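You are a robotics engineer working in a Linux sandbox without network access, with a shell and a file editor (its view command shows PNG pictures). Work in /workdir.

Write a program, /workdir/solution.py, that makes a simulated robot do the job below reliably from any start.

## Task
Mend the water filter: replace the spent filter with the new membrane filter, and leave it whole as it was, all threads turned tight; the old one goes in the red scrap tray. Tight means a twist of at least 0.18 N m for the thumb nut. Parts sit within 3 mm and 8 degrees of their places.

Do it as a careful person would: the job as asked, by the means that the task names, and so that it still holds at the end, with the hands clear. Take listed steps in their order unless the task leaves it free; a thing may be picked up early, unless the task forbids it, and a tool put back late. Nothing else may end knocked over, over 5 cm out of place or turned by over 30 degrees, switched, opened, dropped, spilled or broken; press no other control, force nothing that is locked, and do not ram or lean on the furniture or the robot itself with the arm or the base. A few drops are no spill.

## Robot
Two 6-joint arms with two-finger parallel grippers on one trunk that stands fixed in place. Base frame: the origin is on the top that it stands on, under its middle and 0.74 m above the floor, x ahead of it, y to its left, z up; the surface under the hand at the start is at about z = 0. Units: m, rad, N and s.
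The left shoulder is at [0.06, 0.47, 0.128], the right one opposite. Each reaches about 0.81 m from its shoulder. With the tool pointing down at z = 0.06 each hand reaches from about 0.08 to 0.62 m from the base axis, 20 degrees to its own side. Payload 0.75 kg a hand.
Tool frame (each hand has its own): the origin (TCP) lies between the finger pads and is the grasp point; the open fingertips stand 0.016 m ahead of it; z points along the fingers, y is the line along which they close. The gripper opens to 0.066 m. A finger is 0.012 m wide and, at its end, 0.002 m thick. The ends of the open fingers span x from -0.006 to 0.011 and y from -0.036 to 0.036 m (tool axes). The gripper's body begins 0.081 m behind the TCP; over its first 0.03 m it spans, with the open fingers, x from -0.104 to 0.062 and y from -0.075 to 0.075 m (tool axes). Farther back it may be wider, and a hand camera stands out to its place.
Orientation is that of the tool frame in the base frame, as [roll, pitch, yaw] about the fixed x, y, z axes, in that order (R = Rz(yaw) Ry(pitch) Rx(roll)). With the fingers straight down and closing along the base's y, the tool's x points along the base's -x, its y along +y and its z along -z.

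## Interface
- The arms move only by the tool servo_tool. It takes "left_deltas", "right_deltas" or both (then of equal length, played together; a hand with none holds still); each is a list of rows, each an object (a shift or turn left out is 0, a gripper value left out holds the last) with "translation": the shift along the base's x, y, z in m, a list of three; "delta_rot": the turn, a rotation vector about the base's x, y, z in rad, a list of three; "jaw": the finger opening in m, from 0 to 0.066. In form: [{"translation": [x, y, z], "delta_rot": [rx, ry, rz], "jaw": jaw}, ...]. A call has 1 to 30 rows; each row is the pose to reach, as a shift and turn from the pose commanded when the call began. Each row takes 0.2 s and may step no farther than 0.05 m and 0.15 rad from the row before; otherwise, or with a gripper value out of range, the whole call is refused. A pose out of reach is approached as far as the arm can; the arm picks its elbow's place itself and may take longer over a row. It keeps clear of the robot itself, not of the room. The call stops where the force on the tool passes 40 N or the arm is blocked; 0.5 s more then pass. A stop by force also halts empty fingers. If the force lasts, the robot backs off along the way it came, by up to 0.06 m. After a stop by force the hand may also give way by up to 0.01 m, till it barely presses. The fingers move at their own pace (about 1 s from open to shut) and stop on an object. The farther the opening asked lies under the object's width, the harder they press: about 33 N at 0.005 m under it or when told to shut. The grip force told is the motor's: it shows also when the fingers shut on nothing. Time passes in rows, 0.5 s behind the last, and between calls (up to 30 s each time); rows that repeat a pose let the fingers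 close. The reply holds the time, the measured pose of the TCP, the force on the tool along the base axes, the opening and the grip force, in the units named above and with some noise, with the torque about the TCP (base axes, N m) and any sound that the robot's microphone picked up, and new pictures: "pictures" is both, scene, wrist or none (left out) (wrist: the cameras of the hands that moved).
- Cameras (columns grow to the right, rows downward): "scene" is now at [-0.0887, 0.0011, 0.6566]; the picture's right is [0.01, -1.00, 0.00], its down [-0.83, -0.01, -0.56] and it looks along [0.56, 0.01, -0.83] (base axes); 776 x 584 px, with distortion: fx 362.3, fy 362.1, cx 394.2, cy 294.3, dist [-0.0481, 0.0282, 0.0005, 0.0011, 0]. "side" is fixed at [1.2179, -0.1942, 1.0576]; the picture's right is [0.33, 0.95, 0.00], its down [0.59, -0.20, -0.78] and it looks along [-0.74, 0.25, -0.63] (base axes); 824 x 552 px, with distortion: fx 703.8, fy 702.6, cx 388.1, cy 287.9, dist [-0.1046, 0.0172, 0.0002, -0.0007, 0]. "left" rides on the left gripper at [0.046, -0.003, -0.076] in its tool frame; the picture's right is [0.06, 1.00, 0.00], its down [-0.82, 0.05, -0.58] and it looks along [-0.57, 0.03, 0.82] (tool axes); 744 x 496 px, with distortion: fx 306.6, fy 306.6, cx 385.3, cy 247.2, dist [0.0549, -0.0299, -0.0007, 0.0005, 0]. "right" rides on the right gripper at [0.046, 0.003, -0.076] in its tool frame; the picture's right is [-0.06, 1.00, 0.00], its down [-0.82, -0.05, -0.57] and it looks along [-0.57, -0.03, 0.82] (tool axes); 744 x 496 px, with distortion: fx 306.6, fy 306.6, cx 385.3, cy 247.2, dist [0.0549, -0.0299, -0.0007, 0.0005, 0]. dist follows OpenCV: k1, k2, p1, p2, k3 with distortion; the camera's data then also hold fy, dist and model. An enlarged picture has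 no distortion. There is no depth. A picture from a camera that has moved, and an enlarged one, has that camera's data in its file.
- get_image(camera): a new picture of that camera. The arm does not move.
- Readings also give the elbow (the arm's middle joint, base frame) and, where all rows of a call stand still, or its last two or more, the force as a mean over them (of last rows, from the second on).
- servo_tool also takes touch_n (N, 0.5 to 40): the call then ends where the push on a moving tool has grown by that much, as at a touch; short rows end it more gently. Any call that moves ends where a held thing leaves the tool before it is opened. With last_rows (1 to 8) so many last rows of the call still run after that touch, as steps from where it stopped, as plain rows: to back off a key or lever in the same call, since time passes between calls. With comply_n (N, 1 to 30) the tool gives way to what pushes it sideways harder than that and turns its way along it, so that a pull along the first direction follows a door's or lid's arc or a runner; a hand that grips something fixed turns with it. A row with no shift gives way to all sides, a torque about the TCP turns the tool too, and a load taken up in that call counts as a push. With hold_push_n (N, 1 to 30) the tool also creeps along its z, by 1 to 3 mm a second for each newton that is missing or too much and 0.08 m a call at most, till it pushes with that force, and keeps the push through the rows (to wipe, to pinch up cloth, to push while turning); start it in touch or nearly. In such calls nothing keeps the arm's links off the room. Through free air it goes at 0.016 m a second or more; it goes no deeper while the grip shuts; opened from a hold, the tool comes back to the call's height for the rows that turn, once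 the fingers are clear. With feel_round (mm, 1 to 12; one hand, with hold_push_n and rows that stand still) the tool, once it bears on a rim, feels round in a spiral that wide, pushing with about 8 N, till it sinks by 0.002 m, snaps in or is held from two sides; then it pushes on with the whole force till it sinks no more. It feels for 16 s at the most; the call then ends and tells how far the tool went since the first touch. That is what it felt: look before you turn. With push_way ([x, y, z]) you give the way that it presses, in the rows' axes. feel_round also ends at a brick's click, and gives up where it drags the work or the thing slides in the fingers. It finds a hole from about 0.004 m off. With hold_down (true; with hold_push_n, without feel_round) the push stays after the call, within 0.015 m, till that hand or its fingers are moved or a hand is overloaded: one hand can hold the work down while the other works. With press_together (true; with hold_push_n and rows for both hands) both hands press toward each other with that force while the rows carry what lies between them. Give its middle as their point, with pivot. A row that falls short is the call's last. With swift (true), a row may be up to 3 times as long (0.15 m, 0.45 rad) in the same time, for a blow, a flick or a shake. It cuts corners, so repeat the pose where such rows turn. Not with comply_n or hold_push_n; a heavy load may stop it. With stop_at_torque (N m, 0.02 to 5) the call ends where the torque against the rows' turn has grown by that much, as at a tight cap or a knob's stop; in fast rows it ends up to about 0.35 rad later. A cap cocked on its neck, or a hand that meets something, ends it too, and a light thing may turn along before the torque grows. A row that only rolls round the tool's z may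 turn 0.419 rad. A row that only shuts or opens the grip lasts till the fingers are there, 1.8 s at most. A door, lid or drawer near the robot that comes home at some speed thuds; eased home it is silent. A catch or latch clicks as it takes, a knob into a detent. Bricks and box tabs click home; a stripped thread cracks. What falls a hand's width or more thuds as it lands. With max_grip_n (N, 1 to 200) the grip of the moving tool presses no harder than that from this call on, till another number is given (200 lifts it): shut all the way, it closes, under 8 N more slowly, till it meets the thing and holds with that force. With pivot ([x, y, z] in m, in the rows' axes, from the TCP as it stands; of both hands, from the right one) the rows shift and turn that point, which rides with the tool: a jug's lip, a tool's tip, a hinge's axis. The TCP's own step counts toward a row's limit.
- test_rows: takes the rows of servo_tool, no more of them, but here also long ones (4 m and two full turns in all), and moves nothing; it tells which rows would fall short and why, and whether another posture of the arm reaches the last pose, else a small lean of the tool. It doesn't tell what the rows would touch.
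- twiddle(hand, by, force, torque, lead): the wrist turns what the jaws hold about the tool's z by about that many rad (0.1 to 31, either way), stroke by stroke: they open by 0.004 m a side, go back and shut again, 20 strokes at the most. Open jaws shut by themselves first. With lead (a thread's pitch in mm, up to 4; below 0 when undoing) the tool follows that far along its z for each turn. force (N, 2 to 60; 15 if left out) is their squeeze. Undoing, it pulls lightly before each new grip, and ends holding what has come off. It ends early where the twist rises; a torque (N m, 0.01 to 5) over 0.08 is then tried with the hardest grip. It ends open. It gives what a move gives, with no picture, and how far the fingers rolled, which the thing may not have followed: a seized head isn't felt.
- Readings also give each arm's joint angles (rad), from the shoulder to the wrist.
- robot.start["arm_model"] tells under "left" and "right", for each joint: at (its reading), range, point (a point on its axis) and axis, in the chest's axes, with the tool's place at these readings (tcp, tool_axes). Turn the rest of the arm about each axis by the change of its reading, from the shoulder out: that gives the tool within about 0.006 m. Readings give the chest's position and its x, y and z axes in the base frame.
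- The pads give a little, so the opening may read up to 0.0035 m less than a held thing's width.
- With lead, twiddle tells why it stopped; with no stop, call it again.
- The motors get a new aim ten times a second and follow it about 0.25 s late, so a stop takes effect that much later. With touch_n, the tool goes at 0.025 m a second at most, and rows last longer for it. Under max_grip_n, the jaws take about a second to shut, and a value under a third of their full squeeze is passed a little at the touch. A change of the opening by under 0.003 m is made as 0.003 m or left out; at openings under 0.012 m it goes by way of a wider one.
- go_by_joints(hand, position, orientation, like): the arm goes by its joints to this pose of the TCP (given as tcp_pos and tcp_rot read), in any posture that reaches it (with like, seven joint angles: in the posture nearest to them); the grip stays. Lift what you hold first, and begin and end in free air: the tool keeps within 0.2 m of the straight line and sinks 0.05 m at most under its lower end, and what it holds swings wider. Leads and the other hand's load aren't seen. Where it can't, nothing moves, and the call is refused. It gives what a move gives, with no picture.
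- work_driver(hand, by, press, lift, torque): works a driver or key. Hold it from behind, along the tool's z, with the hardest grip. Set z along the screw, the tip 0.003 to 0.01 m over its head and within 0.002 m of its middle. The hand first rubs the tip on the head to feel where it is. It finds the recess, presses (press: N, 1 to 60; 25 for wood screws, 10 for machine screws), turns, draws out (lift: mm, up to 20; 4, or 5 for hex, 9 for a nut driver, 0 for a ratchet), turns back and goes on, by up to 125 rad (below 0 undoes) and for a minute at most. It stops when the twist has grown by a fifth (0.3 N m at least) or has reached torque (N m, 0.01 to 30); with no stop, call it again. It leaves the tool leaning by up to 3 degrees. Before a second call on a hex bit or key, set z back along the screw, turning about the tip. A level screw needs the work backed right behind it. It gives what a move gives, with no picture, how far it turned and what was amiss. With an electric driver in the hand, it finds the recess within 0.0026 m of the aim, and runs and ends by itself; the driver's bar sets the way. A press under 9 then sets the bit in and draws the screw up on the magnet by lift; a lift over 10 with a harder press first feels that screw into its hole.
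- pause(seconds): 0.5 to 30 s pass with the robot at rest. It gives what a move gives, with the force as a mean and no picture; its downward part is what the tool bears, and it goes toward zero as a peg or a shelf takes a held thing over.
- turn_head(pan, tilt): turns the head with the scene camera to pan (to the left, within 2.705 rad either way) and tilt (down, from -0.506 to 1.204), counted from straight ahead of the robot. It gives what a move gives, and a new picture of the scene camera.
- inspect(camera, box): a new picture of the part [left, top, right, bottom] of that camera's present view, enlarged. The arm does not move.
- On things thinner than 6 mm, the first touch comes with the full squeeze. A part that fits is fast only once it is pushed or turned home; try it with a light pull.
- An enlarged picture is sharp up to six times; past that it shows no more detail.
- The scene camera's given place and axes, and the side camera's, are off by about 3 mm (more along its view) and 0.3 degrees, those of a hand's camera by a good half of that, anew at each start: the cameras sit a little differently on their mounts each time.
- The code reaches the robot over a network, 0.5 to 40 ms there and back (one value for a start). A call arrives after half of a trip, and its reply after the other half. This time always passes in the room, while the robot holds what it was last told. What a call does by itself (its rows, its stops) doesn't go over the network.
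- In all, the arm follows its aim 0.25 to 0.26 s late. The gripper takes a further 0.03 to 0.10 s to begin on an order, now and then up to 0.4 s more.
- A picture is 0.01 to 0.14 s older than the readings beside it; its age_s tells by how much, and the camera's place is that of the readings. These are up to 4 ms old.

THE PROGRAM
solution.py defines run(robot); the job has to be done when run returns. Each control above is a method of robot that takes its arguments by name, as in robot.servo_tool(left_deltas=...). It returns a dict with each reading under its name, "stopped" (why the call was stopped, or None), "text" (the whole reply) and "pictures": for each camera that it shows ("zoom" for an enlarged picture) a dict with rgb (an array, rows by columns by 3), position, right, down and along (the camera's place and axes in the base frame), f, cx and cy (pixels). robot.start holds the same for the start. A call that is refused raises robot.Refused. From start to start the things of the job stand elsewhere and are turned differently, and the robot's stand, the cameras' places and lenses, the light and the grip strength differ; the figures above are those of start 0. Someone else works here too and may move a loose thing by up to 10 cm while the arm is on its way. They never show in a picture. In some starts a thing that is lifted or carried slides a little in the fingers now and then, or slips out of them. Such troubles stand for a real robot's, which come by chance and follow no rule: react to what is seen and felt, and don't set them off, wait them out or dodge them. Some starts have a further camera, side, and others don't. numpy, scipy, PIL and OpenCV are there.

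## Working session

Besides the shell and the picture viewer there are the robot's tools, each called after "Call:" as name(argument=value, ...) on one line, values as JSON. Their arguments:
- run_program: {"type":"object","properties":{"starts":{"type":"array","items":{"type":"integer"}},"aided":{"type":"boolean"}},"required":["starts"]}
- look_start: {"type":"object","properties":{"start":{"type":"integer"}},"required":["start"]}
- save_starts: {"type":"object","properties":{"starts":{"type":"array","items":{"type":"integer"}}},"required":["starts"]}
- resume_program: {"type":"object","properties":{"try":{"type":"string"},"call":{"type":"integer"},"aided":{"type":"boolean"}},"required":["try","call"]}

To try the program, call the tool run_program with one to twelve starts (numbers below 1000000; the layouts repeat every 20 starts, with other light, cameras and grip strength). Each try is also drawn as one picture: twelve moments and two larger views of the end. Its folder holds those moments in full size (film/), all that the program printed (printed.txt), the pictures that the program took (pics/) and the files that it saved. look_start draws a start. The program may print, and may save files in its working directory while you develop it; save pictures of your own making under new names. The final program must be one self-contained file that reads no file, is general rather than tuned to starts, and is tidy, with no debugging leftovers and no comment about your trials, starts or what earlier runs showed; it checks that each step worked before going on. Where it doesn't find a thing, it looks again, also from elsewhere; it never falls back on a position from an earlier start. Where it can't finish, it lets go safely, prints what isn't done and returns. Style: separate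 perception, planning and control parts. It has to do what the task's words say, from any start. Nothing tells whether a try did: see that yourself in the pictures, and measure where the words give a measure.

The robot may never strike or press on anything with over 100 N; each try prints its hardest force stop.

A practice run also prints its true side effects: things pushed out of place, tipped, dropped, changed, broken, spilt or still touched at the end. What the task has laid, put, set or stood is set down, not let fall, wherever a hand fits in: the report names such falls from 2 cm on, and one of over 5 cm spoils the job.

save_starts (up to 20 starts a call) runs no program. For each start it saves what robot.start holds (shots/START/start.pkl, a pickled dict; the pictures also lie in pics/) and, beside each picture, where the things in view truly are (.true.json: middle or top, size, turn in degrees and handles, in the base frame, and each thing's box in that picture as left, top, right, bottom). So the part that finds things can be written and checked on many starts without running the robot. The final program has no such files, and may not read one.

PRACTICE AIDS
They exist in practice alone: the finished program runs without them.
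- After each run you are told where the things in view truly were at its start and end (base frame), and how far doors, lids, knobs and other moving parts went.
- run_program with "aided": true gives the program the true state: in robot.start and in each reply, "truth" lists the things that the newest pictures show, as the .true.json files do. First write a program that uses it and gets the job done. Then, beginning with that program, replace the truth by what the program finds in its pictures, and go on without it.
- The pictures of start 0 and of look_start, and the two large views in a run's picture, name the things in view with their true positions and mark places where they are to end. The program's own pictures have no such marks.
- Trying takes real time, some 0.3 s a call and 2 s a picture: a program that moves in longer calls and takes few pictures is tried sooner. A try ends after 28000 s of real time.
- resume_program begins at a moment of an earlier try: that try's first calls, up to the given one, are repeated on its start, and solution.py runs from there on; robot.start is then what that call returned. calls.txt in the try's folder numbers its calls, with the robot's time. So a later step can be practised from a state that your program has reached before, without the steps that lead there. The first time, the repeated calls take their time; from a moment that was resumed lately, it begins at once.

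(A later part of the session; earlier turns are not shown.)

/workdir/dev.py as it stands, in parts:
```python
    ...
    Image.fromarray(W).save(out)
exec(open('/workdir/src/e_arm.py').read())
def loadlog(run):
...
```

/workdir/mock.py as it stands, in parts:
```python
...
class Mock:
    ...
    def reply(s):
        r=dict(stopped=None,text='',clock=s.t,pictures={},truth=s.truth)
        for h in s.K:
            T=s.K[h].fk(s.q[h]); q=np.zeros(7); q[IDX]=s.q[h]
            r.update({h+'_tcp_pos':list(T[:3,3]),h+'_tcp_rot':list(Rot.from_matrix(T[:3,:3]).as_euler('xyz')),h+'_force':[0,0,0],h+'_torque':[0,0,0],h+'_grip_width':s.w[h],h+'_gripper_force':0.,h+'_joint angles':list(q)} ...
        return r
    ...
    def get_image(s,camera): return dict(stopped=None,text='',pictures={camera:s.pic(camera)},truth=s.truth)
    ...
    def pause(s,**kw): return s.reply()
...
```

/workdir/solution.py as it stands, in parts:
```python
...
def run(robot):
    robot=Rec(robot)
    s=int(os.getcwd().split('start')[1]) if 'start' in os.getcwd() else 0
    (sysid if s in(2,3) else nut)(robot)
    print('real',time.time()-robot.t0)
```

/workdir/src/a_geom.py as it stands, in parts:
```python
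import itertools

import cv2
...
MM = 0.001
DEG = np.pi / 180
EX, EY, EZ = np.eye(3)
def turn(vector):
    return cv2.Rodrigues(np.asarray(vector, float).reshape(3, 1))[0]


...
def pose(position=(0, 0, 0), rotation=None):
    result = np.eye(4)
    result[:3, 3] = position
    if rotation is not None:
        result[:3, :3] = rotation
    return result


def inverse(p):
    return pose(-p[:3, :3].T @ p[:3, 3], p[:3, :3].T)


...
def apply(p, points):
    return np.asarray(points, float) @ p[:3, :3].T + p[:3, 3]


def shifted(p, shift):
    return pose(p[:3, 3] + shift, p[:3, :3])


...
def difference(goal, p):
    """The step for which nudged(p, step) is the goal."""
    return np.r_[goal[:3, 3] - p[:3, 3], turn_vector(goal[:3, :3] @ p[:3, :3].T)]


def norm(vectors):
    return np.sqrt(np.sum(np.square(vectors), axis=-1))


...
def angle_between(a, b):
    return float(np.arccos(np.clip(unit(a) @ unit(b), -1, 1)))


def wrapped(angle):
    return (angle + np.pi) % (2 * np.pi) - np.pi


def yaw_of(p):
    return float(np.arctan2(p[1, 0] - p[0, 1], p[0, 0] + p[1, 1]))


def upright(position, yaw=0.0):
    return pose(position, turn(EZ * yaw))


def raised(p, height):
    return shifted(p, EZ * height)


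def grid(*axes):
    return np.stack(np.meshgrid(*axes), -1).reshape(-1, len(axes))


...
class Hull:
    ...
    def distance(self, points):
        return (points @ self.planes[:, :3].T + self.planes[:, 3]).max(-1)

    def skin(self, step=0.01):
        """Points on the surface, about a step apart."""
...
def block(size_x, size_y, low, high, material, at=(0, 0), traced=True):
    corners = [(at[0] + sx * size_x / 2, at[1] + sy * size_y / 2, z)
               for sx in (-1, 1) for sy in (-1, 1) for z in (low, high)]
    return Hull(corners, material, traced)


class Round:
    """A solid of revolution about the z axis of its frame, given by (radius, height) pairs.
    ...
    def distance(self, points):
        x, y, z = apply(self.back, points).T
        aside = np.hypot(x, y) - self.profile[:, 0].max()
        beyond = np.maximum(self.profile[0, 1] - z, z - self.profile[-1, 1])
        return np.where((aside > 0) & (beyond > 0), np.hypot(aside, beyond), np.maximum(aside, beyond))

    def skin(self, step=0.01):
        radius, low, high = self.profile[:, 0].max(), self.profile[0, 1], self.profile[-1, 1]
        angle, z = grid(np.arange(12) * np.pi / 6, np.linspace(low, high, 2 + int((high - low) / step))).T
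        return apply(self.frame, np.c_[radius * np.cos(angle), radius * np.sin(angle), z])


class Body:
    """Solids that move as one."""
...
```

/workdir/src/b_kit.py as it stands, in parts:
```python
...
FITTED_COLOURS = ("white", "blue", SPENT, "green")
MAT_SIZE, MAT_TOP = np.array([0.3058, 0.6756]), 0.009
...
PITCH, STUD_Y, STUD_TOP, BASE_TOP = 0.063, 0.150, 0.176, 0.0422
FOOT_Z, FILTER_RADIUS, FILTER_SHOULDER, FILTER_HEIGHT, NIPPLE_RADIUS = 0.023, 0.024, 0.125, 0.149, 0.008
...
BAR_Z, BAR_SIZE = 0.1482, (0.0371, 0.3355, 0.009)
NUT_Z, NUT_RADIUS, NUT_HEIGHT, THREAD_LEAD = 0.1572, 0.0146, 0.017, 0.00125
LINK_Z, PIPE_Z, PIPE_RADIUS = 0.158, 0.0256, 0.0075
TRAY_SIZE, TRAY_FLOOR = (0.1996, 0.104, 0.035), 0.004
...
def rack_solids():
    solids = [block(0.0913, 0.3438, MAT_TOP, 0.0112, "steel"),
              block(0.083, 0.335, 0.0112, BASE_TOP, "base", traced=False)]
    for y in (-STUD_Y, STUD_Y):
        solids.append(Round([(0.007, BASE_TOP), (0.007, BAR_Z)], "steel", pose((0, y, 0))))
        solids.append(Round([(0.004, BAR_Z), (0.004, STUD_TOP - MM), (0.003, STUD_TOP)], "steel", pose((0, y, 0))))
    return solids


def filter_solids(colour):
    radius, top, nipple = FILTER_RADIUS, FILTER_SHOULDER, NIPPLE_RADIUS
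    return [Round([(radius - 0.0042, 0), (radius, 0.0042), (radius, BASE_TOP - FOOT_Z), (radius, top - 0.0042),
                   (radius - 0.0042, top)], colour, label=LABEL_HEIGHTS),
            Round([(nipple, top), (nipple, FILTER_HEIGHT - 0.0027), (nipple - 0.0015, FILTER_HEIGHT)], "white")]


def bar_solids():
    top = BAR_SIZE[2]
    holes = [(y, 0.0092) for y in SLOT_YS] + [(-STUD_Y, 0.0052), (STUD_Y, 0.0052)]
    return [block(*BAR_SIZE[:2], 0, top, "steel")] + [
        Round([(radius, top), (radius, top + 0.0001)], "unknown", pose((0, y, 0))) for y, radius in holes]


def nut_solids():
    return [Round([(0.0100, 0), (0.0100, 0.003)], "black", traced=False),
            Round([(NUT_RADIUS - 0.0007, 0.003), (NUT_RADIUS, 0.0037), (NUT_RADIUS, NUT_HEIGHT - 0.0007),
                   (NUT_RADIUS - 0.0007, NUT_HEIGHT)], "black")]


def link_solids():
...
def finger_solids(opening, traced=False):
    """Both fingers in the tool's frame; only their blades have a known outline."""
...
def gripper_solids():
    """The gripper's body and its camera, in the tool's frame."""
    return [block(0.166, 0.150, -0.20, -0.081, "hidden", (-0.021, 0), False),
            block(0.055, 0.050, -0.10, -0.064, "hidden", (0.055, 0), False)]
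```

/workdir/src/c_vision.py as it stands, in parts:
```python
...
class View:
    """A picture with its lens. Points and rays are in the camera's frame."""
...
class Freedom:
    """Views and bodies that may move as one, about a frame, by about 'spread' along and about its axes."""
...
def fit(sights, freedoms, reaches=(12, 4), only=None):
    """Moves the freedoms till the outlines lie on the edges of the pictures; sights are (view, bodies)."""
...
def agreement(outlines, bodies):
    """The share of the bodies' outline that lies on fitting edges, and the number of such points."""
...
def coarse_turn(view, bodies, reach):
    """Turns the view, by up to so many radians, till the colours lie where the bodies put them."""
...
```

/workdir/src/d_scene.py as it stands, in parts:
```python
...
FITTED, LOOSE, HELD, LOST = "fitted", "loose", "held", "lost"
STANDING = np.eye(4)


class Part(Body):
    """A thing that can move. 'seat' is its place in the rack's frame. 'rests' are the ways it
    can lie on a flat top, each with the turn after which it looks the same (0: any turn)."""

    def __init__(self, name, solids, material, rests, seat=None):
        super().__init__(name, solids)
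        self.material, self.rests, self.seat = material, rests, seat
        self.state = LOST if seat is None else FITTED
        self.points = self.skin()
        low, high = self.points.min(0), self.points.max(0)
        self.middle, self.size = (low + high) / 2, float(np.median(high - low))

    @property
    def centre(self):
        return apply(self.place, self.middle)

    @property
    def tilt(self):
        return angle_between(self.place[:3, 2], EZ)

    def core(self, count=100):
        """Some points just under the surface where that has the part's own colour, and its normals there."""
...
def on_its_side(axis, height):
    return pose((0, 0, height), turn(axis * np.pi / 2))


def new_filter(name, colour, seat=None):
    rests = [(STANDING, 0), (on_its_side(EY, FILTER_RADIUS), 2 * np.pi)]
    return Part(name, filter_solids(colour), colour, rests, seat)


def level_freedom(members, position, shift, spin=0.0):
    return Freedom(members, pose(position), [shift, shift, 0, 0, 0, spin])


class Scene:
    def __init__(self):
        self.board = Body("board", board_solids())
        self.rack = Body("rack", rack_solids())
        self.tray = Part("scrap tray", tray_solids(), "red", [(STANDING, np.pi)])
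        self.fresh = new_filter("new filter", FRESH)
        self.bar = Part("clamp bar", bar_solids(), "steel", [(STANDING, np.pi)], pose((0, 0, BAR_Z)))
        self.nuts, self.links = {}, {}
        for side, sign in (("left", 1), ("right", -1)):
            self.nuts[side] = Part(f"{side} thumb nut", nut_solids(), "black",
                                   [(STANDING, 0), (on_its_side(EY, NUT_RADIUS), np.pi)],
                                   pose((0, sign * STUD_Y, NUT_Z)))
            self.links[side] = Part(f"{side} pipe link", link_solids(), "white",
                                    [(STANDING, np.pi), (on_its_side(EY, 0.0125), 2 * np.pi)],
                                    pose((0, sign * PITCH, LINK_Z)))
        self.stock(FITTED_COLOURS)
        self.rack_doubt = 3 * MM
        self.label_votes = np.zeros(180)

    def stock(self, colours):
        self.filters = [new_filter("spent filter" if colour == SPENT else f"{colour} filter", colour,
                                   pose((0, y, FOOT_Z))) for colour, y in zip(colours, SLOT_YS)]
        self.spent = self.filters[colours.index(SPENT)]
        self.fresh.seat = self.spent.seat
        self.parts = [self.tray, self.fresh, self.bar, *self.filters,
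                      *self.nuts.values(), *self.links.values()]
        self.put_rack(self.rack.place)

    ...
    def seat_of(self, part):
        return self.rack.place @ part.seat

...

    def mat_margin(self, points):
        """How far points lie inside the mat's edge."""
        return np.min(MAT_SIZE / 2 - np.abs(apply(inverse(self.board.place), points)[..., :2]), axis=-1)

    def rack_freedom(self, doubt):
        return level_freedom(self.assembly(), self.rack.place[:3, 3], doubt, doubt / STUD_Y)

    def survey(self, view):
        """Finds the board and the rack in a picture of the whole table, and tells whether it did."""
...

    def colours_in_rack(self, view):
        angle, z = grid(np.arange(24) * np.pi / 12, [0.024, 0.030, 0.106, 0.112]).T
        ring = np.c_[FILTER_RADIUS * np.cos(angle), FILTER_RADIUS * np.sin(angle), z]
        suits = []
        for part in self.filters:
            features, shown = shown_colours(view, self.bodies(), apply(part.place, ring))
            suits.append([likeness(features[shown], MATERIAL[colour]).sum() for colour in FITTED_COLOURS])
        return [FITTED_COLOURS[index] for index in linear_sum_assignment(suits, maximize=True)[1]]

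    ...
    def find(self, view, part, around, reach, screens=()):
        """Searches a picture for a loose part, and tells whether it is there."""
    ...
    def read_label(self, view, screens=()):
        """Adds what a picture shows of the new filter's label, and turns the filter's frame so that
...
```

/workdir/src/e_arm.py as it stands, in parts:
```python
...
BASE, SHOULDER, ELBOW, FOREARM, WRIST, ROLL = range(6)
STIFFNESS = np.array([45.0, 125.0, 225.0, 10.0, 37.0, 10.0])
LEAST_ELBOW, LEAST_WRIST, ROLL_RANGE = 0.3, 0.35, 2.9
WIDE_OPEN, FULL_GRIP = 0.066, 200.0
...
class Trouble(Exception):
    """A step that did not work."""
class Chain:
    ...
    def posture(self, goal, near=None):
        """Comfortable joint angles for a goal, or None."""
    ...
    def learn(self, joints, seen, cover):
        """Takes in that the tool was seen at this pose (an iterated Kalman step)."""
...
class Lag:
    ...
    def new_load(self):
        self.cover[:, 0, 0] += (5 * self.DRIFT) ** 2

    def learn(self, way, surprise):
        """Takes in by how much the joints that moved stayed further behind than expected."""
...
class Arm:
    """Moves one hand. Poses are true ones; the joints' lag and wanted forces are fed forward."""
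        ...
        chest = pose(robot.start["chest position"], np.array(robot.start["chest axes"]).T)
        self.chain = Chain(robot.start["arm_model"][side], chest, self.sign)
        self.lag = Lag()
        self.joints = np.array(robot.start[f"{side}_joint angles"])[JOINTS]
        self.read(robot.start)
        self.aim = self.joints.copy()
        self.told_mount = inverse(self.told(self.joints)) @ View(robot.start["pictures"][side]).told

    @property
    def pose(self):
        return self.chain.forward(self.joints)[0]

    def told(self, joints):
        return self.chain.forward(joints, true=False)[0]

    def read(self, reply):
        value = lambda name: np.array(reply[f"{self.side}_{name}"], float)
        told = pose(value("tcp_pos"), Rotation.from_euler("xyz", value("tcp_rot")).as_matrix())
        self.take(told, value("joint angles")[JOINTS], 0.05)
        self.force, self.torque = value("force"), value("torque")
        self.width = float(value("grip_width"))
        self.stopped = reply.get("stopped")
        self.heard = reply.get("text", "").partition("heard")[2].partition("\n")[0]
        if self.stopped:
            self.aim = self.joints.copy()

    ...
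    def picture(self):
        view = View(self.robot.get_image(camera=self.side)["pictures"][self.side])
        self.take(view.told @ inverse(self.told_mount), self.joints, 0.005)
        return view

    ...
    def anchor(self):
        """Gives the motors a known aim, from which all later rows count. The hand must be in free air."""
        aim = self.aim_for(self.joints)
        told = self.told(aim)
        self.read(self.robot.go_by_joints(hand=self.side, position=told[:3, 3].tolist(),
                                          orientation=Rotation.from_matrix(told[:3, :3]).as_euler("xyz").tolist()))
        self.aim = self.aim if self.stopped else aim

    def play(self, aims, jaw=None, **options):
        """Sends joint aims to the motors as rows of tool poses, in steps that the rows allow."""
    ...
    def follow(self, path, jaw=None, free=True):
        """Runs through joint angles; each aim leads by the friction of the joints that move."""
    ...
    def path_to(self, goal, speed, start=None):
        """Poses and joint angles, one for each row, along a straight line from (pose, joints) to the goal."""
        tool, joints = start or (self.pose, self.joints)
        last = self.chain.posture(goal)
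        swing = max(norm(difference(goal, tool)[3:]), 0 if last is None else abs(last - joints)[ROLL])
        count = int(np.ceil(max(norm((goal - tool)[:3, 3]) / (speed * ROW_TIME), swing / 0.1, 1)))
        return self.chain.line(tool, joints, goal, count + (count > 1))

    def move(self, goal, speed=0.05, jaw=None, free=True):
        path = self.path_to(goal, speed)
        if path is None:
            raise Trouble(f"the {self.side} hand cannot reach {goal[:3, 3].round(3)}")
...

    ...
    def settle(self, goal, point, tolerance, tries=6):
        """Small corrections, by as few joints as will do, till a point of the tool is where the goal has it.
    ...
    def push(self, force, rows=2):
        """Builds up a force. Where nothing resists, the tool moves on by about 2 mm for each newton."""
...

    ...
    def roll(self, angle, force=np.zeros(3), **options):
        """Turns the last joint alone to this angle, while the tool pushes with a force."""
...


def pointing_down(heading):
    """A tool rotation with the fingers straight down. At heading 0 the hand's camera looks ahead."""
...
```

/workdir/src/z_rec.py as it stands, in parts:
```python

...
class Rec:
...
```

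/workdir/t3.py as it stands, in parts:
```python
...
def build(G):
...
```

```bash
cd /workdir; python3 - <<'E'
p='src/e_arm.py'; s=open(p).read()
s=s.replace('''        self.heard = reply.get("text", "").partition("heard")[2].partition("\\n")[0]\n''','''        self.heard = str(reply.get("heard") or "")\n''')
open(p,'w').write(s)
p='src/b_kit.py'; s=open(p).read()
s=s.replace('''    for y in (-STUD_Y, STUD_Y):
        solids.append(Round([(0.007, BASE_TOP), (0.007, BAR_Z)], "steel", pose((0, y, 0))))
        solids.append(Round([(0.004, BAR_Z), (0.004, STUD_TOP - MM), (0.003, STUD_TOP)], "steel", pose((0, y, 0))))
    return solids
''','''    return solids + [Round([(0.007, BASE_TOP), (0.007, BAR_Z)], "steel", pose((0, y, 0))) for y in (-STUD_Y, STUD_Y)]


def stud_solids():
    length = STUD_TOP - BAR_Z
    return [Round([(0.004, 0), (0.004, length - MM), (0.003, length)], "steel")]
''')
open(p,'w').write(s)
p='src/d_scene.py'; s=open(p).read()
a=s.index('class Part(Body)'); b=s.index('    @property\n    def centre')
s=s[:a]+'''class Part(Body):
    """A thing that can move. 'seat' is its place in the rack's frame. 'rests' are the ways it
    can lie on a flat top, each with the turn after which it looks the same (0: any turn)."""

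    def __init__(self, name, solids, material, rests, seat=None, grasp=None):
        super().__init__(name, solids)
        self.material, self.rests, self.seat, self.grasp = material, rests, seat, grasp
        self.state = LOST if seat is None else FITTED
        self.points = self.skin()
        low, high = self.points.min(0), self.points.max(0)
        self.middle, self.size, self.top = (low + high) / 2, float(np.median(high - low)), high[2]
        self.round = rests[0][1] == 0

'''+s[b:]
s=s.replace('''STANDING = np.eye(4)
''','''STANDING = np.eye(4)
SIDES = {"left": 1, "right": -1}

# Where the pads take a part, above its underside, and how wide it is there
Grasp = collections.namedtuple("Grasp", "height width")
''')
s=s.replace("return Part(name, filter_solids(colour), colour, rests, seat)","return Part(name, filter_solids(colour), colour, rests, seat, Grasp(0.138, 2 * NIPPLE_RADIUS))")
a=s.index('        self.bar = Part('); b=s.index('        self.stock(FITTED_COLOURS)')
s=s[:a]+'''        self.bar = Part("clamp bar", bar_solids(), "steel", [(STANDING, np.pi)], pose((0, 0, BAR_Z)),
                        Grasp(0.0105, BAR_SIZE[0]))
        self.studs, self.nuts, self.links = {}, {}, {}
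        for side, sign in SIDES.items():
            self.studs[side] = Part(f"{side} stud", stud_solids(), "steel", [(STANDING, 0)],
                                    pose((0, sign * STUD_Y, BAR_Z)))
            self.nuts[side] = Part(f"{side} thumb nut", nut_solids(), "black",
                                   [(STANDING, 0), (on_its_side(EY, NUT_RADIUS), np.pi)],
                                   pose((0, sign * STUD_Y, NUT_Z)), Grasp(0.0115, 2 * NUT_RADIUS))
            self.links[side] = Part(f"{side} pipe link", link_solids(), "white",
                                    [(STANDING, np.pi), (on_its_side(EY, 0.0125), 2 * np.pi)],
                                    pose((0, sign * PITCH, LINK_Z)), Grasp(0.018, 2 * PIPE_RADIUS))
'''+s[b:]
s=s.replace("                      *self.nuts.values(), *self.links.values()]","                      *self.studs.values(), *self.nuts.values(), *self.links.values()]")
s=s.replace("        self.filters = [new_filter(\"spent","        self.filters = [new_filter(\"spent")
s=s.replace("    def mat_margin(self, points):",'''    def loose(self):
        return [part for part in self.parts if part.state == LOOSE]

    def in_slots(self):
        """The filters that are in the rack, from left to right."""
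        return [self.fresh if part is self.spent and self.fresh.state == FITTED else part for part in self.filters]

    def mat_margin(self, points):''')
open(p,'w').write(s)
p='src/a_geom.py'; s=open(p).read()
s=s.replace("import itertools\n","import collections\nimport itertools\n"); open(p,'w').write(s)
E
cat > src/f_plan.py <<'E'

# ======================================================================================
# Planning: grips, free ways, and places to put parts down
# ======================================================================================

PAD = np.array([0.0025, 0.0, 0.009])
FINGER_ROOM = 0.016
HOVER = 0.045
TRAVEL_SPEED, TRAVEL_ROOM = 0.13, 0.015


def keep_outs(scene):
    """The robot's own mast and shoulders, and whatever stands beyond the board."""
    robot = [Round([(0.062, 0), (0.062, 0.04)], "hidden", pose((0.02, 0, 0)), False),
             Round([(0.04, 0), (0.04, 0.8)], "hidden", pose((0.015, 0, 0)), False)]
    robot += [Round([(0.10, 0), (0.10, 0.2)], "hidden", pose((0.06, 0.47 * sign, 0)), False) for sign in (-1, 1)]
    beyond = block(0.6, 1.6, 0, 0.28, "hidden", (MAT_SIZE[0] / 2 + 0.32, 0), False)
    return [Body("robot", robot), Body("beyond the board", [beyond], scene.board.place)]


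def across(first, second, height):
    """The upright frame midway between two points, with its y along the line to the first."""
    middle, line = (first + second) / 2, first - second
    return upright((*middle[:2], height), np.arctan2(-line[0], line[1]))


class Planner:
    def __init__(self, scene, arm):
        self.scene, self.arm = scene, arm
        self.rack_points = scene.rack.skin()

    def load(self, opening, part=None, hold=None):
        """What moves with the tool, as bodies in the tool's frame."""
        bodies = [Body("hand", gripper_solids() + finger_solids(opening))]
        return bodies + ([Body(part.name, part.solids, hold)] if part else [])

    def clearance(self, tools, load, without=(), ground=True):
        """The least distance from the load to anything else, for each pose of the tool."""
        things = [part for part in self.scene.parts if part.state in (FITTED, LOOSE) and part not in without]
        points = np.vstack([apply(self.scene.rack.place, self.rack_points)]
                           + [apply(part.place, part.points) for part in things])
        corners = np.vstack([apply(body.place, body.skin(0.04)) for body in load])
        walls = keep_outs(self.scene) + [self.scene.board] * ground
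        least = []
        for tool in tools:
            near = apply(inverse(tool), points[norm(points - tool[:3, 3]) < 0.25])
            least.append(min([body.distance(near).min(initial=1.0) for body in load]
                             + [wall.distance(apply(tool, corners)).min() for wall in walls]))
        return np.array(least)

    def reaches(self, tool, lift):
        return all(self.arm.chain.posture(raised(tool, height)) is not None for height in (lift, 0))

    def grip(self, part, places, heading, lift=HOVER, leans=range(0, 45, 5)):
        """The tool's pose in the part's frame that serves at all these places. It leans as little as
        it can, and at the last place its camera looks as nearly along the heading as it can."""
        turns = np.arange(0, 360, 15) if part.round else (90, 270)
        options = [(abs(lean) + 3 * (lean < 0) + 0.2 * abs(wrapped(yaw_of(places[-1]) + way * DEG - heading)) / DEG,
                    way * DEG, lean * DEG) for way in turns for lean in {*leans, *(-np.array(leans))}]
        load = self.load(part.grasp.width + FINGER_ROOM)
        for _, way, lean in sorted(options):
            grip = pose(EZ * part.grasp.height, pointing_down(way) @ turn(-EY * lean)) @ pose(-PAD)
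            tools = [place @ grip for place in places]
            if all(self.reaches(tool, lift) for tool in tools) and self.roomy(tools, load, part):
                return grip
        raise Trouble(f"the {self.arm.side} hand has no grip on the {part.name}")

    def roomy(self, tools, load, part):
        """Whether the gripper's body has room at these poses, and the fingers just above them."""
        body = [Body("gripper", gripper_solids())]
        return (self.clearance(tools, body).min() > 0.008
                and self.clearance([raised(tool, 0.008) for tool in tools], load, [part], False).min() > 0.002)

    def route(self, goal, load, without=()):
        """Joint angles that take the load to the goal: straight, over the top, or in front of the rack."""
        start = self.arm.pose
        room = min(TRAVEL_ROOM, 0.75 * self.clearance([start, goal], load, without).min())
        options = [[goal]]
        for rise in (-1.0, 0.0, 0.03, 0.06, 0.10, 0.15, 0.20):
            height = max(start[2, 3], goal[2, 3]) + rise
            high = [raised(tool, max(height - tool[2, 3], 0)) for tool in (start, goal)]
            options += [[high[0], goal], [high[1], goal], high + [goal]]
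            for lane in self.scene.rack.place[0, 3] - np.array([0.095, 0.13]):
                ahead = [shifted(tool, EX * min(lane - tool[0, 3], 0)) for tool in high]
                options += [[high[0], *ahead, high[1], goal], [high[0], ahead[0], high[1], goal],
                            [high[0], ahead[1], high[1], goal]]
        known = {}
        length = lambda stops: sum(0.03 * (step > MM) + step for step in
                                   norm(np.diff([tool[:3, 3] for tool in [start] + stops], axis=0)))
        for stops in sorted(options, key=length):
            path = [(start, self.arm.joints)]
            for stop in stops:
                if stop is not goal and norm(difference(stop, path[-1][0])) < MM:
                    continue
                key = (path[-1][0].round(5).tobytes(), stop.round(5).tobytes())
                if key not in known:
                    line = self.arm.path_to(stop, TRAVEL_SPEED, path[-1])
                    clear = line and self.clearance([tool for tool, _ in line], load, without).min() >= room
                    known[key] = line if clear else None
                if known[key] is None:
                    break
                path += known[key] + known[key][-1:] * (stop is not goal)
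            else:
                return [joints for _, joints in path[1:]]
        raise Trouble(f"the {self.arm.side} hand has no free way to {goal[:3, 3].round(3)}")

    def parking(self, part, grip, taken=()):
        """A free place for a part, on the mat if there is room, where this grip can set it down."""
        scene = self.scene
        liked = scene.rack.place @ pose((-0.125, 1.7 * part.seat[1, 3] + 0.07 * self.arm.sign * (part is not scene.bar), 0))
        others = [scene.rack, *taken] + [thing for thing in scene.loose() if thing is not part]
        outline = part.points[::max(len(part.points) // 60, 1)]
        options = []
        for x, y, spin in grid(np.arange(-0.15, 0.12, 0.01), np.arange(-0.45, 0.46, 0.015),
                               [0] if part is scene.bar else [0, -np.pi / 2, np.pi / 2]):
            place = scene.board.place @ upright((x, y, 0), spin)
            margins = scene.mat_margin(apply(place, outline))
            if margins.min() > 0.006 or margins.max() < -0.02:
                place[2, 3] = MAT_TOP * (margins.min() > 0)
                cost = norm((place - liked)[:2, 3]) + 0.02 * abs(spin) + 0.3 * (margins.min() < 0)
                options.append((cost, len(options), place))
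        load = self.load(part.grasp.width + FINGER_ROOM)
        for _, _, place in sorted(options):
            points, tool = apply(place, outline), place @ grip
            if (min(thing.distance(points).min() for thing in others + keep_outs(scene)) > 0.025
                    and scene.board.solids[-1].distance(apply(inverse(scene.board.place), points)).min() > 0.025
                    and self.reaches(tool, HOVER) and self.clearance([tool], load, [part], False).min() > 0.012):
                return place
        raise Trouble(f"there is no room to put the {part.name} down")

E
cat > src/g_hand.py <<'E'

# ======================================================================================
# Control: a hand that sees. It looks, takes, carries, lines up and lets go
# ======================================================================================

def tolerance(aside, height, tilt, spin):
    return np.array([aside * MM, aside * MM, height * MM, tilt * DEG, tilt * DEG, spin * DEG])


ROUGH, FINE = tolerance(1.2, 1.2, 1.5, 1.5), tolerance(0.5, 0.8, 1.0, 1.0)
SEEN_COVER = np.diag([0.05 * MM] * 3 + [0.03 * DEG] * 3) ** 2


class Missing(Trouble):
    """A part is not where it was thought to be."""

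    def __init__(self, part, how):
        super().__init__(f"the {part.name} {how}")
        self.part = part


class Hand:
    def __init__(self, robot, side, scene):
        self.side, self.scene = side, scene
        self.arm = Arm(robot, side)
        self.planner = Planner(scene, self.arm)
        self.mount = self.arm.told_mount
        self.held, self.hold = None, None
        self.view, self.fingers, self.outlines = None, None, []

    def calibrate(self):
        """Finds how the camera sits on the hand from its picture of the open fingers."""
        view = self.arm.picture()
        view.place = self.arm.told_mount.copy()
        fingers = Body("fingers", finger_solids(self.arm.width, traced=True))
        freedom = Freedom([view], view.place, [2 * MM, 2 * MM, 3 * MM] + [0.2 * DEG] * 3)
        if agreement(fit([(view, [fingers])], [freedom], (16, 8, 4, 2)), [fingers])[0] > 0.5:
            self.mount = view.place
        self.locate(view)

    def look(self, *parts):
        """Takes a picture, and corrects the hand's place, the held part's and these parts' by it."""
        return self.locate(self.arm.picture(), parts)

    def locate(self, view, parts=()):
        scene, chain = self.scene, self.arm.chain
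        self.view, self.fingers = view, Body("fingers", finger_solids(self.arm.width))
        riders = [view, self.fingers] + [self.held] * (self.held is not None)
        bodies = scene.bodies() + [self.fingers]
        fixed = [body for body in bodies if body not in riders]
        before = [body.place for body in fixed]
        shift, spin = chain.doubt(self.arm.joints)
        for search in (1.0, 3.0):
            self.ride(self.arm.pose)
            if spin * search > 0.8 * DEG:
                coarse_turn(view, bodies, 3 * spin * search)
                self.ride(view.place @ inverse(self.mount))
            freedoms = [Freedom(riders, self.fingers.place, np.repeat([shift, spin], 3) * search),
                        scene.rack_freedom(scene.rack_doubt * search)]
            freedoms += [self.freedom_of(part, part in parts) for part in scene.parts
                         if part.state == LOOSE or part is self.held or part in parts]
            self.outlines = fit([(view, bodies)], freedoms, (24, 12, 6, 3) if shift * search > 2 * MM else (12, 6, 3))
            share, count = agreement(self.outlines, fixed)
            if share > 0.5 and count > 50:
                chain.learn(self.arm.joints, self.fingers.place, SEEN_COVER)
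                self.hold = self.held and inverse(self.fingers.place) @ self.held.place
                scene.rack_doubt = 0.5 * MM
                return True
            for body, place in zip(fixed, before):
                body.place = place
        self.ride(self.arm.pose)
        return False

    def ride(self, tool):
        """Puts all that moves with the hand where it is at this pose of the tool."""
        self.fingers.place, self.view.place = tool, tool @ self.mount
        if self.held:
            self.held.place = tool @ self.hold

    def freedom_of(self, part, wanted):
        if part is self.held:
            tool = self.fingers.place
            return Freedom([part], tool @ pose(PAD), [1.0 * MM, 0.5 * MM, 1.0 * MM, 1 * DEG, 2 * DEG, 1 * DEG])
        if part.state == LOOSE:
            doubt = 4 * MM if wanted else 0.5 * MM
            return level_freedom([part], part.centre, doubt, 0 if part.round else 12 * doubt)
        if part in self.scene.in_slots():
            return Freedom([part], part.place, [0.5 * MM, 0.5 * MM, 0, 0.2 * DEG, 0.2 * DEG, 0])
        climb = 0 if part in self.scene.studs.values() else 1 * MM
        return Freedom([part], part.place, [0.5 * MM, 0.5 * MM, climb, 0, 0, 0 if part.round else 0.3 * DEG])

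    def sees(self, part):
        share, count = agreement(self.outlines, [part])
        return share > 0.4 and count >= 12

    def where(self):
        """The place of the held part."""
        self.held.place = self.arm.pose @ self.hold
        return self.held.place

    def go(self, goal, jaw=None):
        """Travels to a pose of the tool, clear of everything."""
        load = self.planner.load(max(self.arm.width, jaw or 0), self.held, self.hold)
        self.arm.follow(self.planner.route(goal, load), jaw)
        self.check()
        if self.arm.stopped:
            raise Trouble(f"the {self.side} arm was stopped: {self.arm.stopped}")

    def rest(self):
        goal = pose((0.24, 0.37 * self.arm.sign, 0.30), pointing_down(0))
        if norm((goal - self.arm.pose)[:3, 3]) > 0.03:
            self.go(goal)

    def check(self):
        """Makes sure that the held part is still between the fingers."""
        part = self.held
        if part and abs(self.arm.width - part.grasp.width + 0.003) > 0.006:
            self.where()
            self.held, self.hold, part.state = None, None, LOST
            raise Missing(part, "is not in the fingers")

    def steer(self, goal, point, within, *parts):
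        """Looks and corrects till a point of the tool is where goal() has it; goal() uses the last look."""
        for _ in range(4):
            seen = self.look(*parts)
            miss = np.abs(self.arm.miss(goal(), point, within)[0]).max()
            if miss > 8:
                self.arm.move(goal())
            else:
                self.arm.settle(goal(), point, within)
                self.check()
                if seen and miss < 4:
                    return
        if not seen:
            raise Trouble(f"the {self.side} hand's camera does not show the work")

    def surround(self, part, grip):
        """Brings the open fingers down on both sides of a part."""
        goal = lambda height: raised(part.place @ grip, height)
        above = part.top - part.grasp.height + 0.011
        self.go(goal(HOVER), part.grasp.width + FINGER_ROOM)
        if not (self.look(part) and self.sees(part)):
            raise Missing(part, "is not seen in its place")
        self.arm.move(goal(above), 0.08)
        self.steer(lambda: goal(above), PAD, ROUGH, part)
        if not self.sees(part):
            raise Missing(part, "is not seen under the fingers")
        self.arm.move(goal(0))
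        self.arm.settle(goal(0), PAD, FINE)

    def close_on(self, part, squeeze=FULL_GRIP):
        self.arm.grip(0, squeeze)
        self.arm.lag.new_load()
        hold = inverse(self.arm.pose) @ part.place
        self.held, self.hold = part, shifted(hold, -EY * apply(hold, EZ * part.grasp.height)[1])
        part.state = HELD
        self.check()

    def take(self, part, grip):
        self.surround(part, grip)
        self.close_on(part)

    def lift(self, height, free=True):
        self.arm.move(raised(self.arm.pose, height), free=free)
        self.check()

    def open(self, state):
        part = self.held
        self.where()
        self.arm.grip(part.grasp.width + FINGER_ROOM)
        self.arm.lag.new_load()
        self.held, self.hold, part.state = None, None, state

    def retreat(self):
        """Draws the open fingers up and away, as far as the arm reaches."""
        tool = self.arm.pose
        for goal in (raised(tool, HOVER), tool @ pose(-EZ * HOVER), raised(tool, HOVER / 2)):
            if self.arm.path_to(goal, 0.08):
                return self.arm.move(goal, 0.08)

    def carry(self, place):
        self.go(place @ inverse(self.hold))

    def line_up(self, place, point, within, *parts):
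        """Brings a point of the held part to where place() has it."""
        self.steer(lambda: place() @ inverse(self.hold), apply(self.hold, point), within, *parts)

    def set_down(self, place):
        """Sets the held part on a flat top, lets go, and sees where it stands."""
        part = self.held
        self.carry(raised(place, HOVER))
        self.look()
        self.arm.move(raised(place, 0.005) @ inverse(self.hold))
        self.line_up(lambda: raised(place, 0.005), np.zeros(3), ROUGH)
        for _ in range(4):
            before = self.where()[2, 3]
            self.arm.push(-3 * EZ)
            if before - self.where()[2, 3] < 2 * MM:
                break
        self.open(LOOSE)
        part.place = upright((*part.place[:2, 3], place[2, 3]), yaw_of(part.place))
        self.retreat()
        self.look(part)

E
cat > src/h_job.py <<'E'

# ======================================================================================
# The job
# ======================================================================================

UNDO_PULL, THREAD_PUSH = 3.0, 2.0
RUNNING_GRIP = 12.0
TIGHT_TWIST = 0.30


class Job:
    def __init__(self, robot):
        self.robot = robot
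        self.scene = Scene()
        self.hands = {side: Hand(robot, side, self.scene) for side in SIDES}
        self.bar_room = []

    def steps(self):
        return [("look the kit over", self.prepare, ()),
                ("pull the right pipe link off", self.pull_link, ("right",)),
                ("pull the left pipe link off", self.pull_link, ("left",)),
                ("unscrew the left thumb nut", self.unscrew_nut, ("left",)),
                ("unscrew the right thumb nut", self.unscrew_nut, ("right",)),
                ("lift the clamp bar off", self.lift_bar, ()),
                ("put the spent filter in the scrap tray", self.scrap_filter, ()),
                ("put the new filter in", self.fit_filter, ()),
                ("put the clamp bar back", self.fit_bar, ()),
                ("screw the right thumb nut on", self.screw_nut, ("right",)),
                ("tighten the right thumb nut", self.tighten_nut, ("right",)),
                ("screw the left thumb nut on", self.screw_nut, ("left",)),
                ("tighten the left thumb nut", self.tighten_nut, ("left",)),
                ("push the left pipe link on", self.fit_link, ("left",)),
                ("push the right pipe link on", self.fit_link, ("right",)),
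                ("clear the hands", self.clear_hands, ())]

    def use(self, side):
        """The hand of this side, with the other one out of its way."""
        self.hands["left" if side == "right" else "right"].rest()
        return self.hands[side]

    def clear_hands(self):
        for hand in self.hands.values():
            hand.rest()

    def overview(self):
        return View(self.robot.get_image(camera="scene")["pictures"]["scene"])

    def prepare(self):
        scene = self.scene
        if not scene.survey(self.overview()):
            raise Trouble("the rack is not seen")
        for hand in self.hands.values():
            hand.calibrate()
            hand.arm.anchor()
            hand.rest()
            hand.look()
        view = self.overview()
        scene.register(view)
        for part in (scene.tray, scene.fresh):
            if not scene.find(view, part, scene.board.place[:3, 3], 0.42):
                raise Trouble(f"the {part.name} is not seen")
        scene.read_label(view)
        planner = self.hands["right"].planner
        grip = planner.grip(scene.bar, [scene.bar.place], np.pi / 2, 0.06)
        self.bar_room = [Body("room for the bar", scene.bar.solids, planner.parking(scene.bar, grip))]

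    def park(self, hand):
        taken = self.bar_room * (hand.held is not self.scene.bar)
        hand.set_down(hand.planner.parking(hand.held, inverse(hand.hold), taken))

    def pull_link(self, side):
        hand, link = self.use(side), self.scene.links[side]
        hand.take(link, hand.planner.grip(link, [link.place], -hand.arm.sign * np.pi / 2))
        seated = hand.where()
        self.scene.rack_doubt = 2 * MM
        for force in (4, 7, 10, 13, 16):
            hand.arm.push(force * EZ)
            hand.check()
            if hand.where()[2, 3] > seated[2, 3] + 0.006:
                break
        else:
            raise Trouble(f"the {link.name} does not come off")
        hand.arm.move(raised(seated, 0.035) @ inverse(hand.hold))
        hand.look()
        self.park(hand)

    def over_stud(self, side, height):
        """The tool's pose on the stud's axis, with the pads at a nut that is this high; the roll stays."""
        hand = self.hands[side]
        axes = hand.arm.pose
        place = (*self.scene.studs[side].place[:2, 3], height + self.scene.nuts[side].grasp.height)
        return pose(place, pointing_down(np.arctan2(-axes[0, 1], axes[1, 1]))) @ pose(-EZ * PAD[2])

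    def wind_back(self, side, clockwise):
        """Turns the open fingers round the nut to where the next stroke begins, and centres them."""
        hand, nut = self.hands[side], self.scene.nuts[side]
        hand.arm.roll(hand.arm.sign * (1 if clockwise else -1) * ROLL_RANGE)
        hand.steer(lambda: self.over_stud(side, nut.place[2, 3]), EZ * PAD[2], FINE, nut)

    def reach_nut(self, side):
        hand, nut = self.use(side), self.scene.nuts[side]
        grip = pose(EZ * nut.grasp.height, pointing_down(-yaw_of(nut.place))) @ pose(-EZ * PAD[2])
        hand.surround(nut, grip)
        return hand, nut

    def unscrew_nut(self, side):
        hand, nut = self.reach_nut(side)
        arm = hand.arm
        for _ in range(24):
            self.wind_back(side, clockwise=False)
            hand.close_on(nut)
            before = hand.where()[2, 3]
            arm.roll(arm.sign * ROLL_RANGE, UNDO_PULL * EZ)
            arm.push(5 * EZ)
            hand.check()
            if hand.where()[2, 3] > before + 0.006:
                break
            hand.open(FITTED)
            nut.place = upright((*self.scene.studs[side].place[:2, 3], before + THREAD_LEAD * ROLL_RANGE / np.pi))
        else:
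            raise Trouble(f"the {nut.name} does not come off")
        arm.move(self.over_stud(side, STUD_TOP + 0.025))
        hand.look()
        hand.go(hand.arm.told(np.r_[arm.joints[:ROLL], 0]) @ inverse(arm.told(arm.joints)) @ arm.pose)
        self.park(hand)

    def draw_out(self, hand, height):
        """Lifts the held part straight out of its seat, and makes sure that it comes."""
        start = hand.where()
        self.scene.rack_doubt = 2 * MM
        for rise in np.linspace(0, height, 4)[1:]:
            hand.arm.move(raised(start, rise) @ inverse(hand.hold), 0.03, free=False)
            hand.check()
            if hand.where()[2, 3] < start[2, 3] + rise - 0.009:
                raise Trouble(f"the {hand.held.name} is stuck")
        hand.look()

    def lift_bar(self):
        hand, bar = self.use("right"), self.scene.bar
        hand.take(bar, hand.planner.grip(bar, [bar.place], np.pi / 2, 0.06))
        self.draw_out(hand, 0.045)
        self.park(hand)

    def scrap_filter(self):
        hand, spent, tray = self.use("left"), self.scene.spent, self.scene.tray
        hand.take(spent, hand.planner.grip(spent, [spent.place], -np.pi / 3))
        self.draw_out(hand, 0.04)
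        hand.set_down(upright(tray.place[:3, 3] + EZ * TRAY_FLOOR, yaw_of(spent.place)))

    def insert(self, hand, place, entry, point, within, force, *parts):
        """Lines the held part up over its seat, place(), and lets it down into it. It begins to enter
        at the height 'entry' above the seat."""
        depth = lambda: hand.where()[2, 3] - place()[2, 3]
        hand.carry(raised(place(), entry + 0.03))
        hand.look(*parts)
        for aside in np.array([(0, 0), (0, 0), (1, 0), (-1, 0), (0, 1), (0, -1)]) * MM:
            above = lambda: shifted(place(), (*aside, entry + 0.0025))
            hand.arm.move(above() @ inverse(hand.hold), free=depth() > entry)
            hand.line_up(above, point, within, *parts)
            self.scene.rack_doubt = 1 * MM
            for _ in range(12):
                before = depth()
                hand.arm.push(-force * EZ)
                hand.check()
                if before - depth() < 0.7 * MM:
                    break
                if 0.003 < depth() < entry - 0.004:
                    hand.arm.move(raised(place(), max(depth() - 0.008, 0.002)) @ inverse(hand.hold), free=False)
            if depth() < entry - 0.003:
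                return
        raise Trouble(f"the {hand.held.name} does not go in")

    def fit_filter(self):
        scene, hand = self.scene, self.use("right")
        fresh = scene.fresh
        hand.take(fresh, hand.planner.grip(fresh, [fresh.place, scene.seat_of(fresh)], 0.0, 0.055))
        hand.lift(0.045, free=False)
        hand.look()
        self.insert(hand, lambda: scene.seat_of(fresh), BASE_TOP - FOOT_Z, np.zeros(3), tolerance(0.7, 1, 0.7, 1.5), 3)
        hand.open(FITTED)
        hand.retreat()
        hand.look(fresh)

    def fit_bar(self):
        scene, hand = self.scene, self.use("right")
        bar, studs = scene.bar, list(scene.studs.values())
        place = lambda: across(studs[0].place[:3, 3], studs[1].place[:3, 3], BAR_Z)
        hand.take(bar, hand.planner.grip(bar, [bar.place, place()], np.pi / 2, 0.06))
        hand.lift(0.045, free=False)
        hand.look()
        self.insert(hand, place, STUD_TOP - BAR_Z, np.zeros(3), tolerance(0.5, 1, 0.4, 0.2), 3)
        hand.open(FITTED)
        hand.retreat()
        hand.look(bar)

    def screw_nut(self, side):
        scene, hand = self.scene, self.use(side)
        nut, stud, arm = scene.nuts[side], scene.studs[side], hand.arm
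        nut.place = upright(nut.place[:3, 3])
        hand.take(nut, hand.planner.grip(nut, [nut.place], 0.0, leans=[0]) @ pose(EX * PAD[0]))
        hand.lift(0.045, free=False)
        place = lambda height: upright((*stud.place[:2, 3], height), yaw_of(hand.where()))
        hand.carry(shifted(place(STUD_TOP + 0.03), -0.03 * EX))
        hand.look(stud)
        hand.carry(place(STUD_TOP + 0.02))
        arm.roll(arm.sign * ROLL_RANGE)
        hand.look()
        arm.move(place(STUD_TOP + 0.002) @ inverse(hand.hold))
        hand.line_up(lambda: place(STUD_TOP + 0.002), np.zeros(3), tolerance(0.4, 0.8, 0.8, 20))
        for _ in range(3):
            before = hand.where()[2, 3]
            arm.push(-3 * EZ)
            if before - hand.where()[2, 3] < MM:
                break
        for _ in range(24):
            arm.grip(0, RUNNING_GRIP)
            arm.roll(-arm.sign * ROLL_RANGE, -THREAD_PUSH * EZ, stop_at_torque=0.1)
            stopped = arm.stopped
            hand.open(FITTED)
            nut.place = upright((*stud.place[:2, 3], nut.place[2, 3]))
            if stopped and nut.place[2, 3] < NUT_Z + 0.002:
                return
            self.wind_back(side, clockwise=True)
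            hand.close_on(nut, RUNNING_GRIP)
        raise Trouble(f"the {nut.name} does not run down")

    def tighten_nut(self, side):
        hand, nut = self.hands[side], self.scene.nuts[side]
        arm = hand.arm
        self.wind_back(side, clockwise=True)
        hand.close_on(nut)
        for _ in range(60):
            arm.play([arm.aim - np.eye(6)[ROLL] * arm.sign * 0.015])
            twist = (arm.sign * (arm.joints - arm.aim)[ROLL] - arm.lag.friction[ROLL]) * STIFFNESS[ROLL]
            if twist > TIGHT_TWIST:
                break
        hand.open(FITTED)
        hand.retreat()
        hand.look(nut)

    def fit_link(self, side):
        scene, hand = self.scene, self.use(side)
        link = scene.links[side]
        pair = scene.in_slots()[:2] if side == "left" else scene.in_slots()[2:]
        place = lambda: across(*(apply(part.place, EZ * FILTER_HEIGHT) for part in pair), LINK_Z)
        hand.take(link, hand.planner.grip(link, [link.place, place()], -hand.arm.sign * np.pi / 2))
        hand.lift(0.045, free=False)
        hand.look()
        self.insert(hand, place, FOOT_Z + FILTER_HEIGHT - LINK_Z, np.zeros(3), tolerance(0.4, 0.8, 0.7, 0.6), 3, *pair)
        for force in (6, 10, 14, 18, 23, 28):
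            hand.arm.push(-force * EZ)
            if hand.arm.heard:
                break
        hand.open(FITTED)
        hand.retreat()
        hand.look(link)

E
cat > src/z_dev.py <<'E'

import pickle, time, os, glob, traceback
def fmt(v,k=1e3): return '['+' '.join('%.1f'%(x*k) for x in np.ravel(v))+']'
def fpose(e): return fmt(e[:3])+fmt(e[3:],1/DEG)
class Rec:
    def __init__(s, robot):
        s._r=robot; s.start=robot.start; s.Refused=robot.Refused; s.n=0; s.tag=''; s.t0=time.time(); s.clock=robot.start['clock']; s.truth=None
        s._keep('start',{},robot.start)
    def _keep(s,name,kw,r):
        q={k:v for k,v in r.items() if k!='pictures'}
        q['pictures']={c:{k:(v if k!='rgb' else cv2.imencode('.png',v)[1]) for k,v in p.items()} for c,p in (r.get('pictures') or {}).items()}
        with open('log.pkl','ab') as f: pickle.dump((s.n,s.tag,name,kw,q),f)
        s.last=r; s.clock=r.get('clock',s.clock)
        if r.get('pictures'): s.truth=r.get('truth')
    def __getattr__(s,name):
        def call(**kw):
            r=getattr(s._r,name)(**kw); s.n+=1
            s._keep(name,kw,r)
            if r.get('stopped') or r.get('heard'): T('     !!',name,r.get('stopped'),r.get('heard'))
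            return r
        return call
REC=None; JOB=None
def T(*a):
    with open('trace.txt','a') as f: print('#%d t%.0f'%(REC.n,REC.clock),*a,file=f)
def state(job):
    S=job.scene
    d=dict(colours=[p.material for p in S.filters],board=S.board.place,rack=S.rack.place,parts={p.name:(p.place,p.state) for p in S.parts},
           scene={k:v for k,v in vars(S).items() if isinstance(v,(float,int,np.ndarray))},room=[b.place for b in job.bar_room],
           job={k:v for k,v in vars(job).items() if isinstance(v,(float,int,np.ndarray,set))})
    for side,h in job.hands.items():
        plain=lambda o:{k:v for k,v in vars(o).items() if isinstance(v,(float,np.ndarray))}
        d[side]=dict(hand=plain(h),held=h.held and h.held.name,arm=plain(h.arm),chain=plain(h.arm.chain),lag=plain(h.arm.lag))
    return d
def restore(job,d):
    S=job.scene; S.stock(d['colours']); S.board.place=d['board']; S.rack.place=d['rack']; vars(S).update(d['scene']); vars(job).update(d.get('job',{}))
    for p in S.parts: p.place,p.state=d['parts'][p.name]
    job.bar_room=[Body('room',S.bar.solids,p) for p in d['room']]
    for side,h in job.hands.items():
        e=d[side]; h.hold=None; vars(h).update(e['hand']); h.held=([p for p in S.parts if p.name==e['held']]+[None])[0]
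        vars(h.arm).update(e['arm']); vars(h.arm.chain).update(e['chain']); vars(h.arm.lag).update(e['lag'])
TRUE={'spent filter':'spent filter','new filter':'new membrane filter','clamp bar':'clamp bar','scrap tray':'red scrap tray','white filter':'sediment filter','blue filter':'carbon filter','green filter':'polishing filter'}
def vs_truth(part):
    name=TRUE.get(part.name) or part.name.split(' ',1)[1]
    tr=[t for t in REC.truth or [] if t['name']==name]; rk=[t for t in REC.truth or [] if t['name']=='blue kit board']
    if not tr or not rk: return part.name+':-'
    c=part.centre-np.r_[JOB.scene.board.place[:2,3]-rk[0]['centre'][:2],0]
    t=min(tr,key=lambda t:norm(np.array(t['centre'])-c))
    return '%s err%s z%.1f tilt %.1f/%s'%(part.name,fmt(c-t['centre']),part.place[2,3]*1e3,part.tilt/DEG,t['tilt'])+('' if part.round and 'filter' not in name else ' yaw %.1f/%.0f'%(yaw_of(part.place)/DEG,t['yaw']+90))
def hook(cls,name,after):
    f=getattr(cls,name)
    def g(s,*a,**k):
        arm=s.arm if hasattr(s,'arm') else s
        pre=arm.pose if hasattr(arm,'pose') else None
        if name=='locate':
            with open('looks.pkl','ab') as fh: pickle.dump((REC.n,s.side,[p.name for p in (a[1] if len(a)>1 else ())],state(JOB)),fh)
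        r=f(s,*a,**k); after(s,a,k,r,pre); return r
    setattr(cls,name,g)
def a_locate(h,a,k,r,pre):
    S=h.scene; parts=list(a[1] if len(a)>1 else ())+[h.held]*(h.held is not None)
    T(h.side[0],'look',r,'%.2f/%d'%agreement(h.outlines,[b for b in S.bodies() if b is not h.held]),'corr',fpose(difference(h.arm.pose,pre)),'|',*['%s %.2f/%d;'%(vs_truth(p),*agreement(h.outlines,[p])) for p in parts],
      *(['hold',fpose(difference(h.hold,h.hold0))] if h.held and getattr(h,'hold0',None) is not None else []))
def rel(arm): return fmt(arm.pose[:3,3]-JOB.scene.rack.place[:3,3])
def install():
    hook(Hand,'locate',a_locate)
    hook(Arm,'move',lambda s,a,k,r,p:T(s.side[0],'move',rel(s),'miss',fpose(difference(a[0],s.pose))))
    hook(Arm,'settle',lambda s,a,k,r,p:T(s.side[0],'settle',fpose(difference(a[0]@pose(a[1]),p@pose(a[1]))),'->',fpose(difference(a[0]@pose(a[1]),s.pose@pose(a[1])))))
    hook(Arm,'push',lambda s,a,k,r,p:T(s.side[0],'push',a[0][2],'moved',fpose(difference(s.pose,p)),rel(s),'F',s.force,'w',s.width))
    hook(Arm,'grip',lambda s,a,k,r,p:T(s.side[0],'grip',a,'moved',fpose(difference(s.pose,p)),'w',s.width))
    hook(Arm,'roll',lambda s,a,k,r,p:T(s.side[0],'roll %.2f'%a[0],'at %.3f'%s.joints[5],'moved',fmt((s.pose-p)[:3,3]),rel(s),'Tz',s.torque[2],'w',s.width))
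    hook(Hand,'go',lambda s,a,k,r,p:T(s.side[0],'go',rel(s.arm),'miss',fpose(difference(a[0],s.arm.pose)),'q',s.arm.joints.round(2),'lean %.0f'%(angle_between(-s.arm.pose[:3,2],EZ)/DEG)))
    hook(Hand,'close_on',lambda s,a,k,r,p:setattr(s,'hold0',s.hold))
def dev_run(robot,until=99):
    global REC,JOB
    REC=Rec(robot); install(); first=0
    number=int(os.getcwd().split('start')[-1].split('_')[0]); os.makedirs('/workdir/ck',exist_ok=True)
    if robot.start['clock']>0.5:
        cks=[pickle.load(open(f,'rb')) for f in glob.glob(f'/workdir/ck/{number}_*.ck')]
        key=lambda c:abs(c['clock']-robot.start['clock'])+1e3*norm(np.array(c['at'])-np.r_[robot.start['left_tcp_pos'],robot.start['right_tcp_pos']])
        ck=min(cks,key=key); print('resume',ck['step'],ck['n'],key(ck))
        REC.start=pickle.load(open(f'/workdir/ck/{number}.start','rb')); JOB=Job(REC); restore(JOB,ck['state']); first=ck['step']; REC.n=ck['n']
    else:
        pickle.dump(dict(robot.start),open(f'/workdir/ck/{number}.start','wb')); JOB=Job(REC)
    for k,(text,step,args) in list(enumerate(JOB.steps()))[first:until]:
        T('=====',k,text)
        try: step(*args)
        except Exception as e:
            T(traceback.format_exc()); print('FAILED',k,text,repr(e)); break
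        r=REC.pause(seconds=0.5)
        pickle.dump(dict(step=k+1,n=REC.n,clock=r['clock'],at=np.r_[r['left_tcp_pos'],r['right_tcp_pos']],state=state(JOB)),open(f'/workdir/ck/{number}_{os.path.basename(os.getcwd())[:3]}_{k+1}.ck','wb'))
        T('checkpoint',k+1)
    print('calls',REC.n,'clock',REC.clock,'real %.0f'%(time.time()-REC.t0))
E
python3 - <<'E'
p='/workdir/src/d_scene.py'; s=open(p).read()
s=s.replace('''    def colours_in_rack(self, view):''','''    def register(self, view):
        """Corrects the place of a fixed camera by what it shows of the board and the rack."""
        fit([(view, self.bodies())], [Freedom([view], view.place, [3 * MM] * 3 + [0.3 * DEG] * 3)], (12, 6, 3))

    def colours_in_rack(self, view):''')
open(p,'w').write(s)
E
cat > build.sh <<'E'
#!/bin/bash
# build.sh dev [until] | final
cd /workdir/src; cat a_geom.py b_kit.py c_vision.py d_scene.py e_arm.py f_plan.py g_hand.py h_job.py > ../solution.py
if [ "$1" = dev ]; then cat z_dev.py $3 >> ../solution.py; printf "def run(robot): dev_run(robot,${2:-99})\n" >> ../solution.py; else cat i_run.py >> ../solution.py; fi
python3 -m py_compile ../solution.py
E
mv src/z_rec.py src_old/; ./build.sh dev
```

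```text
(no output)
```

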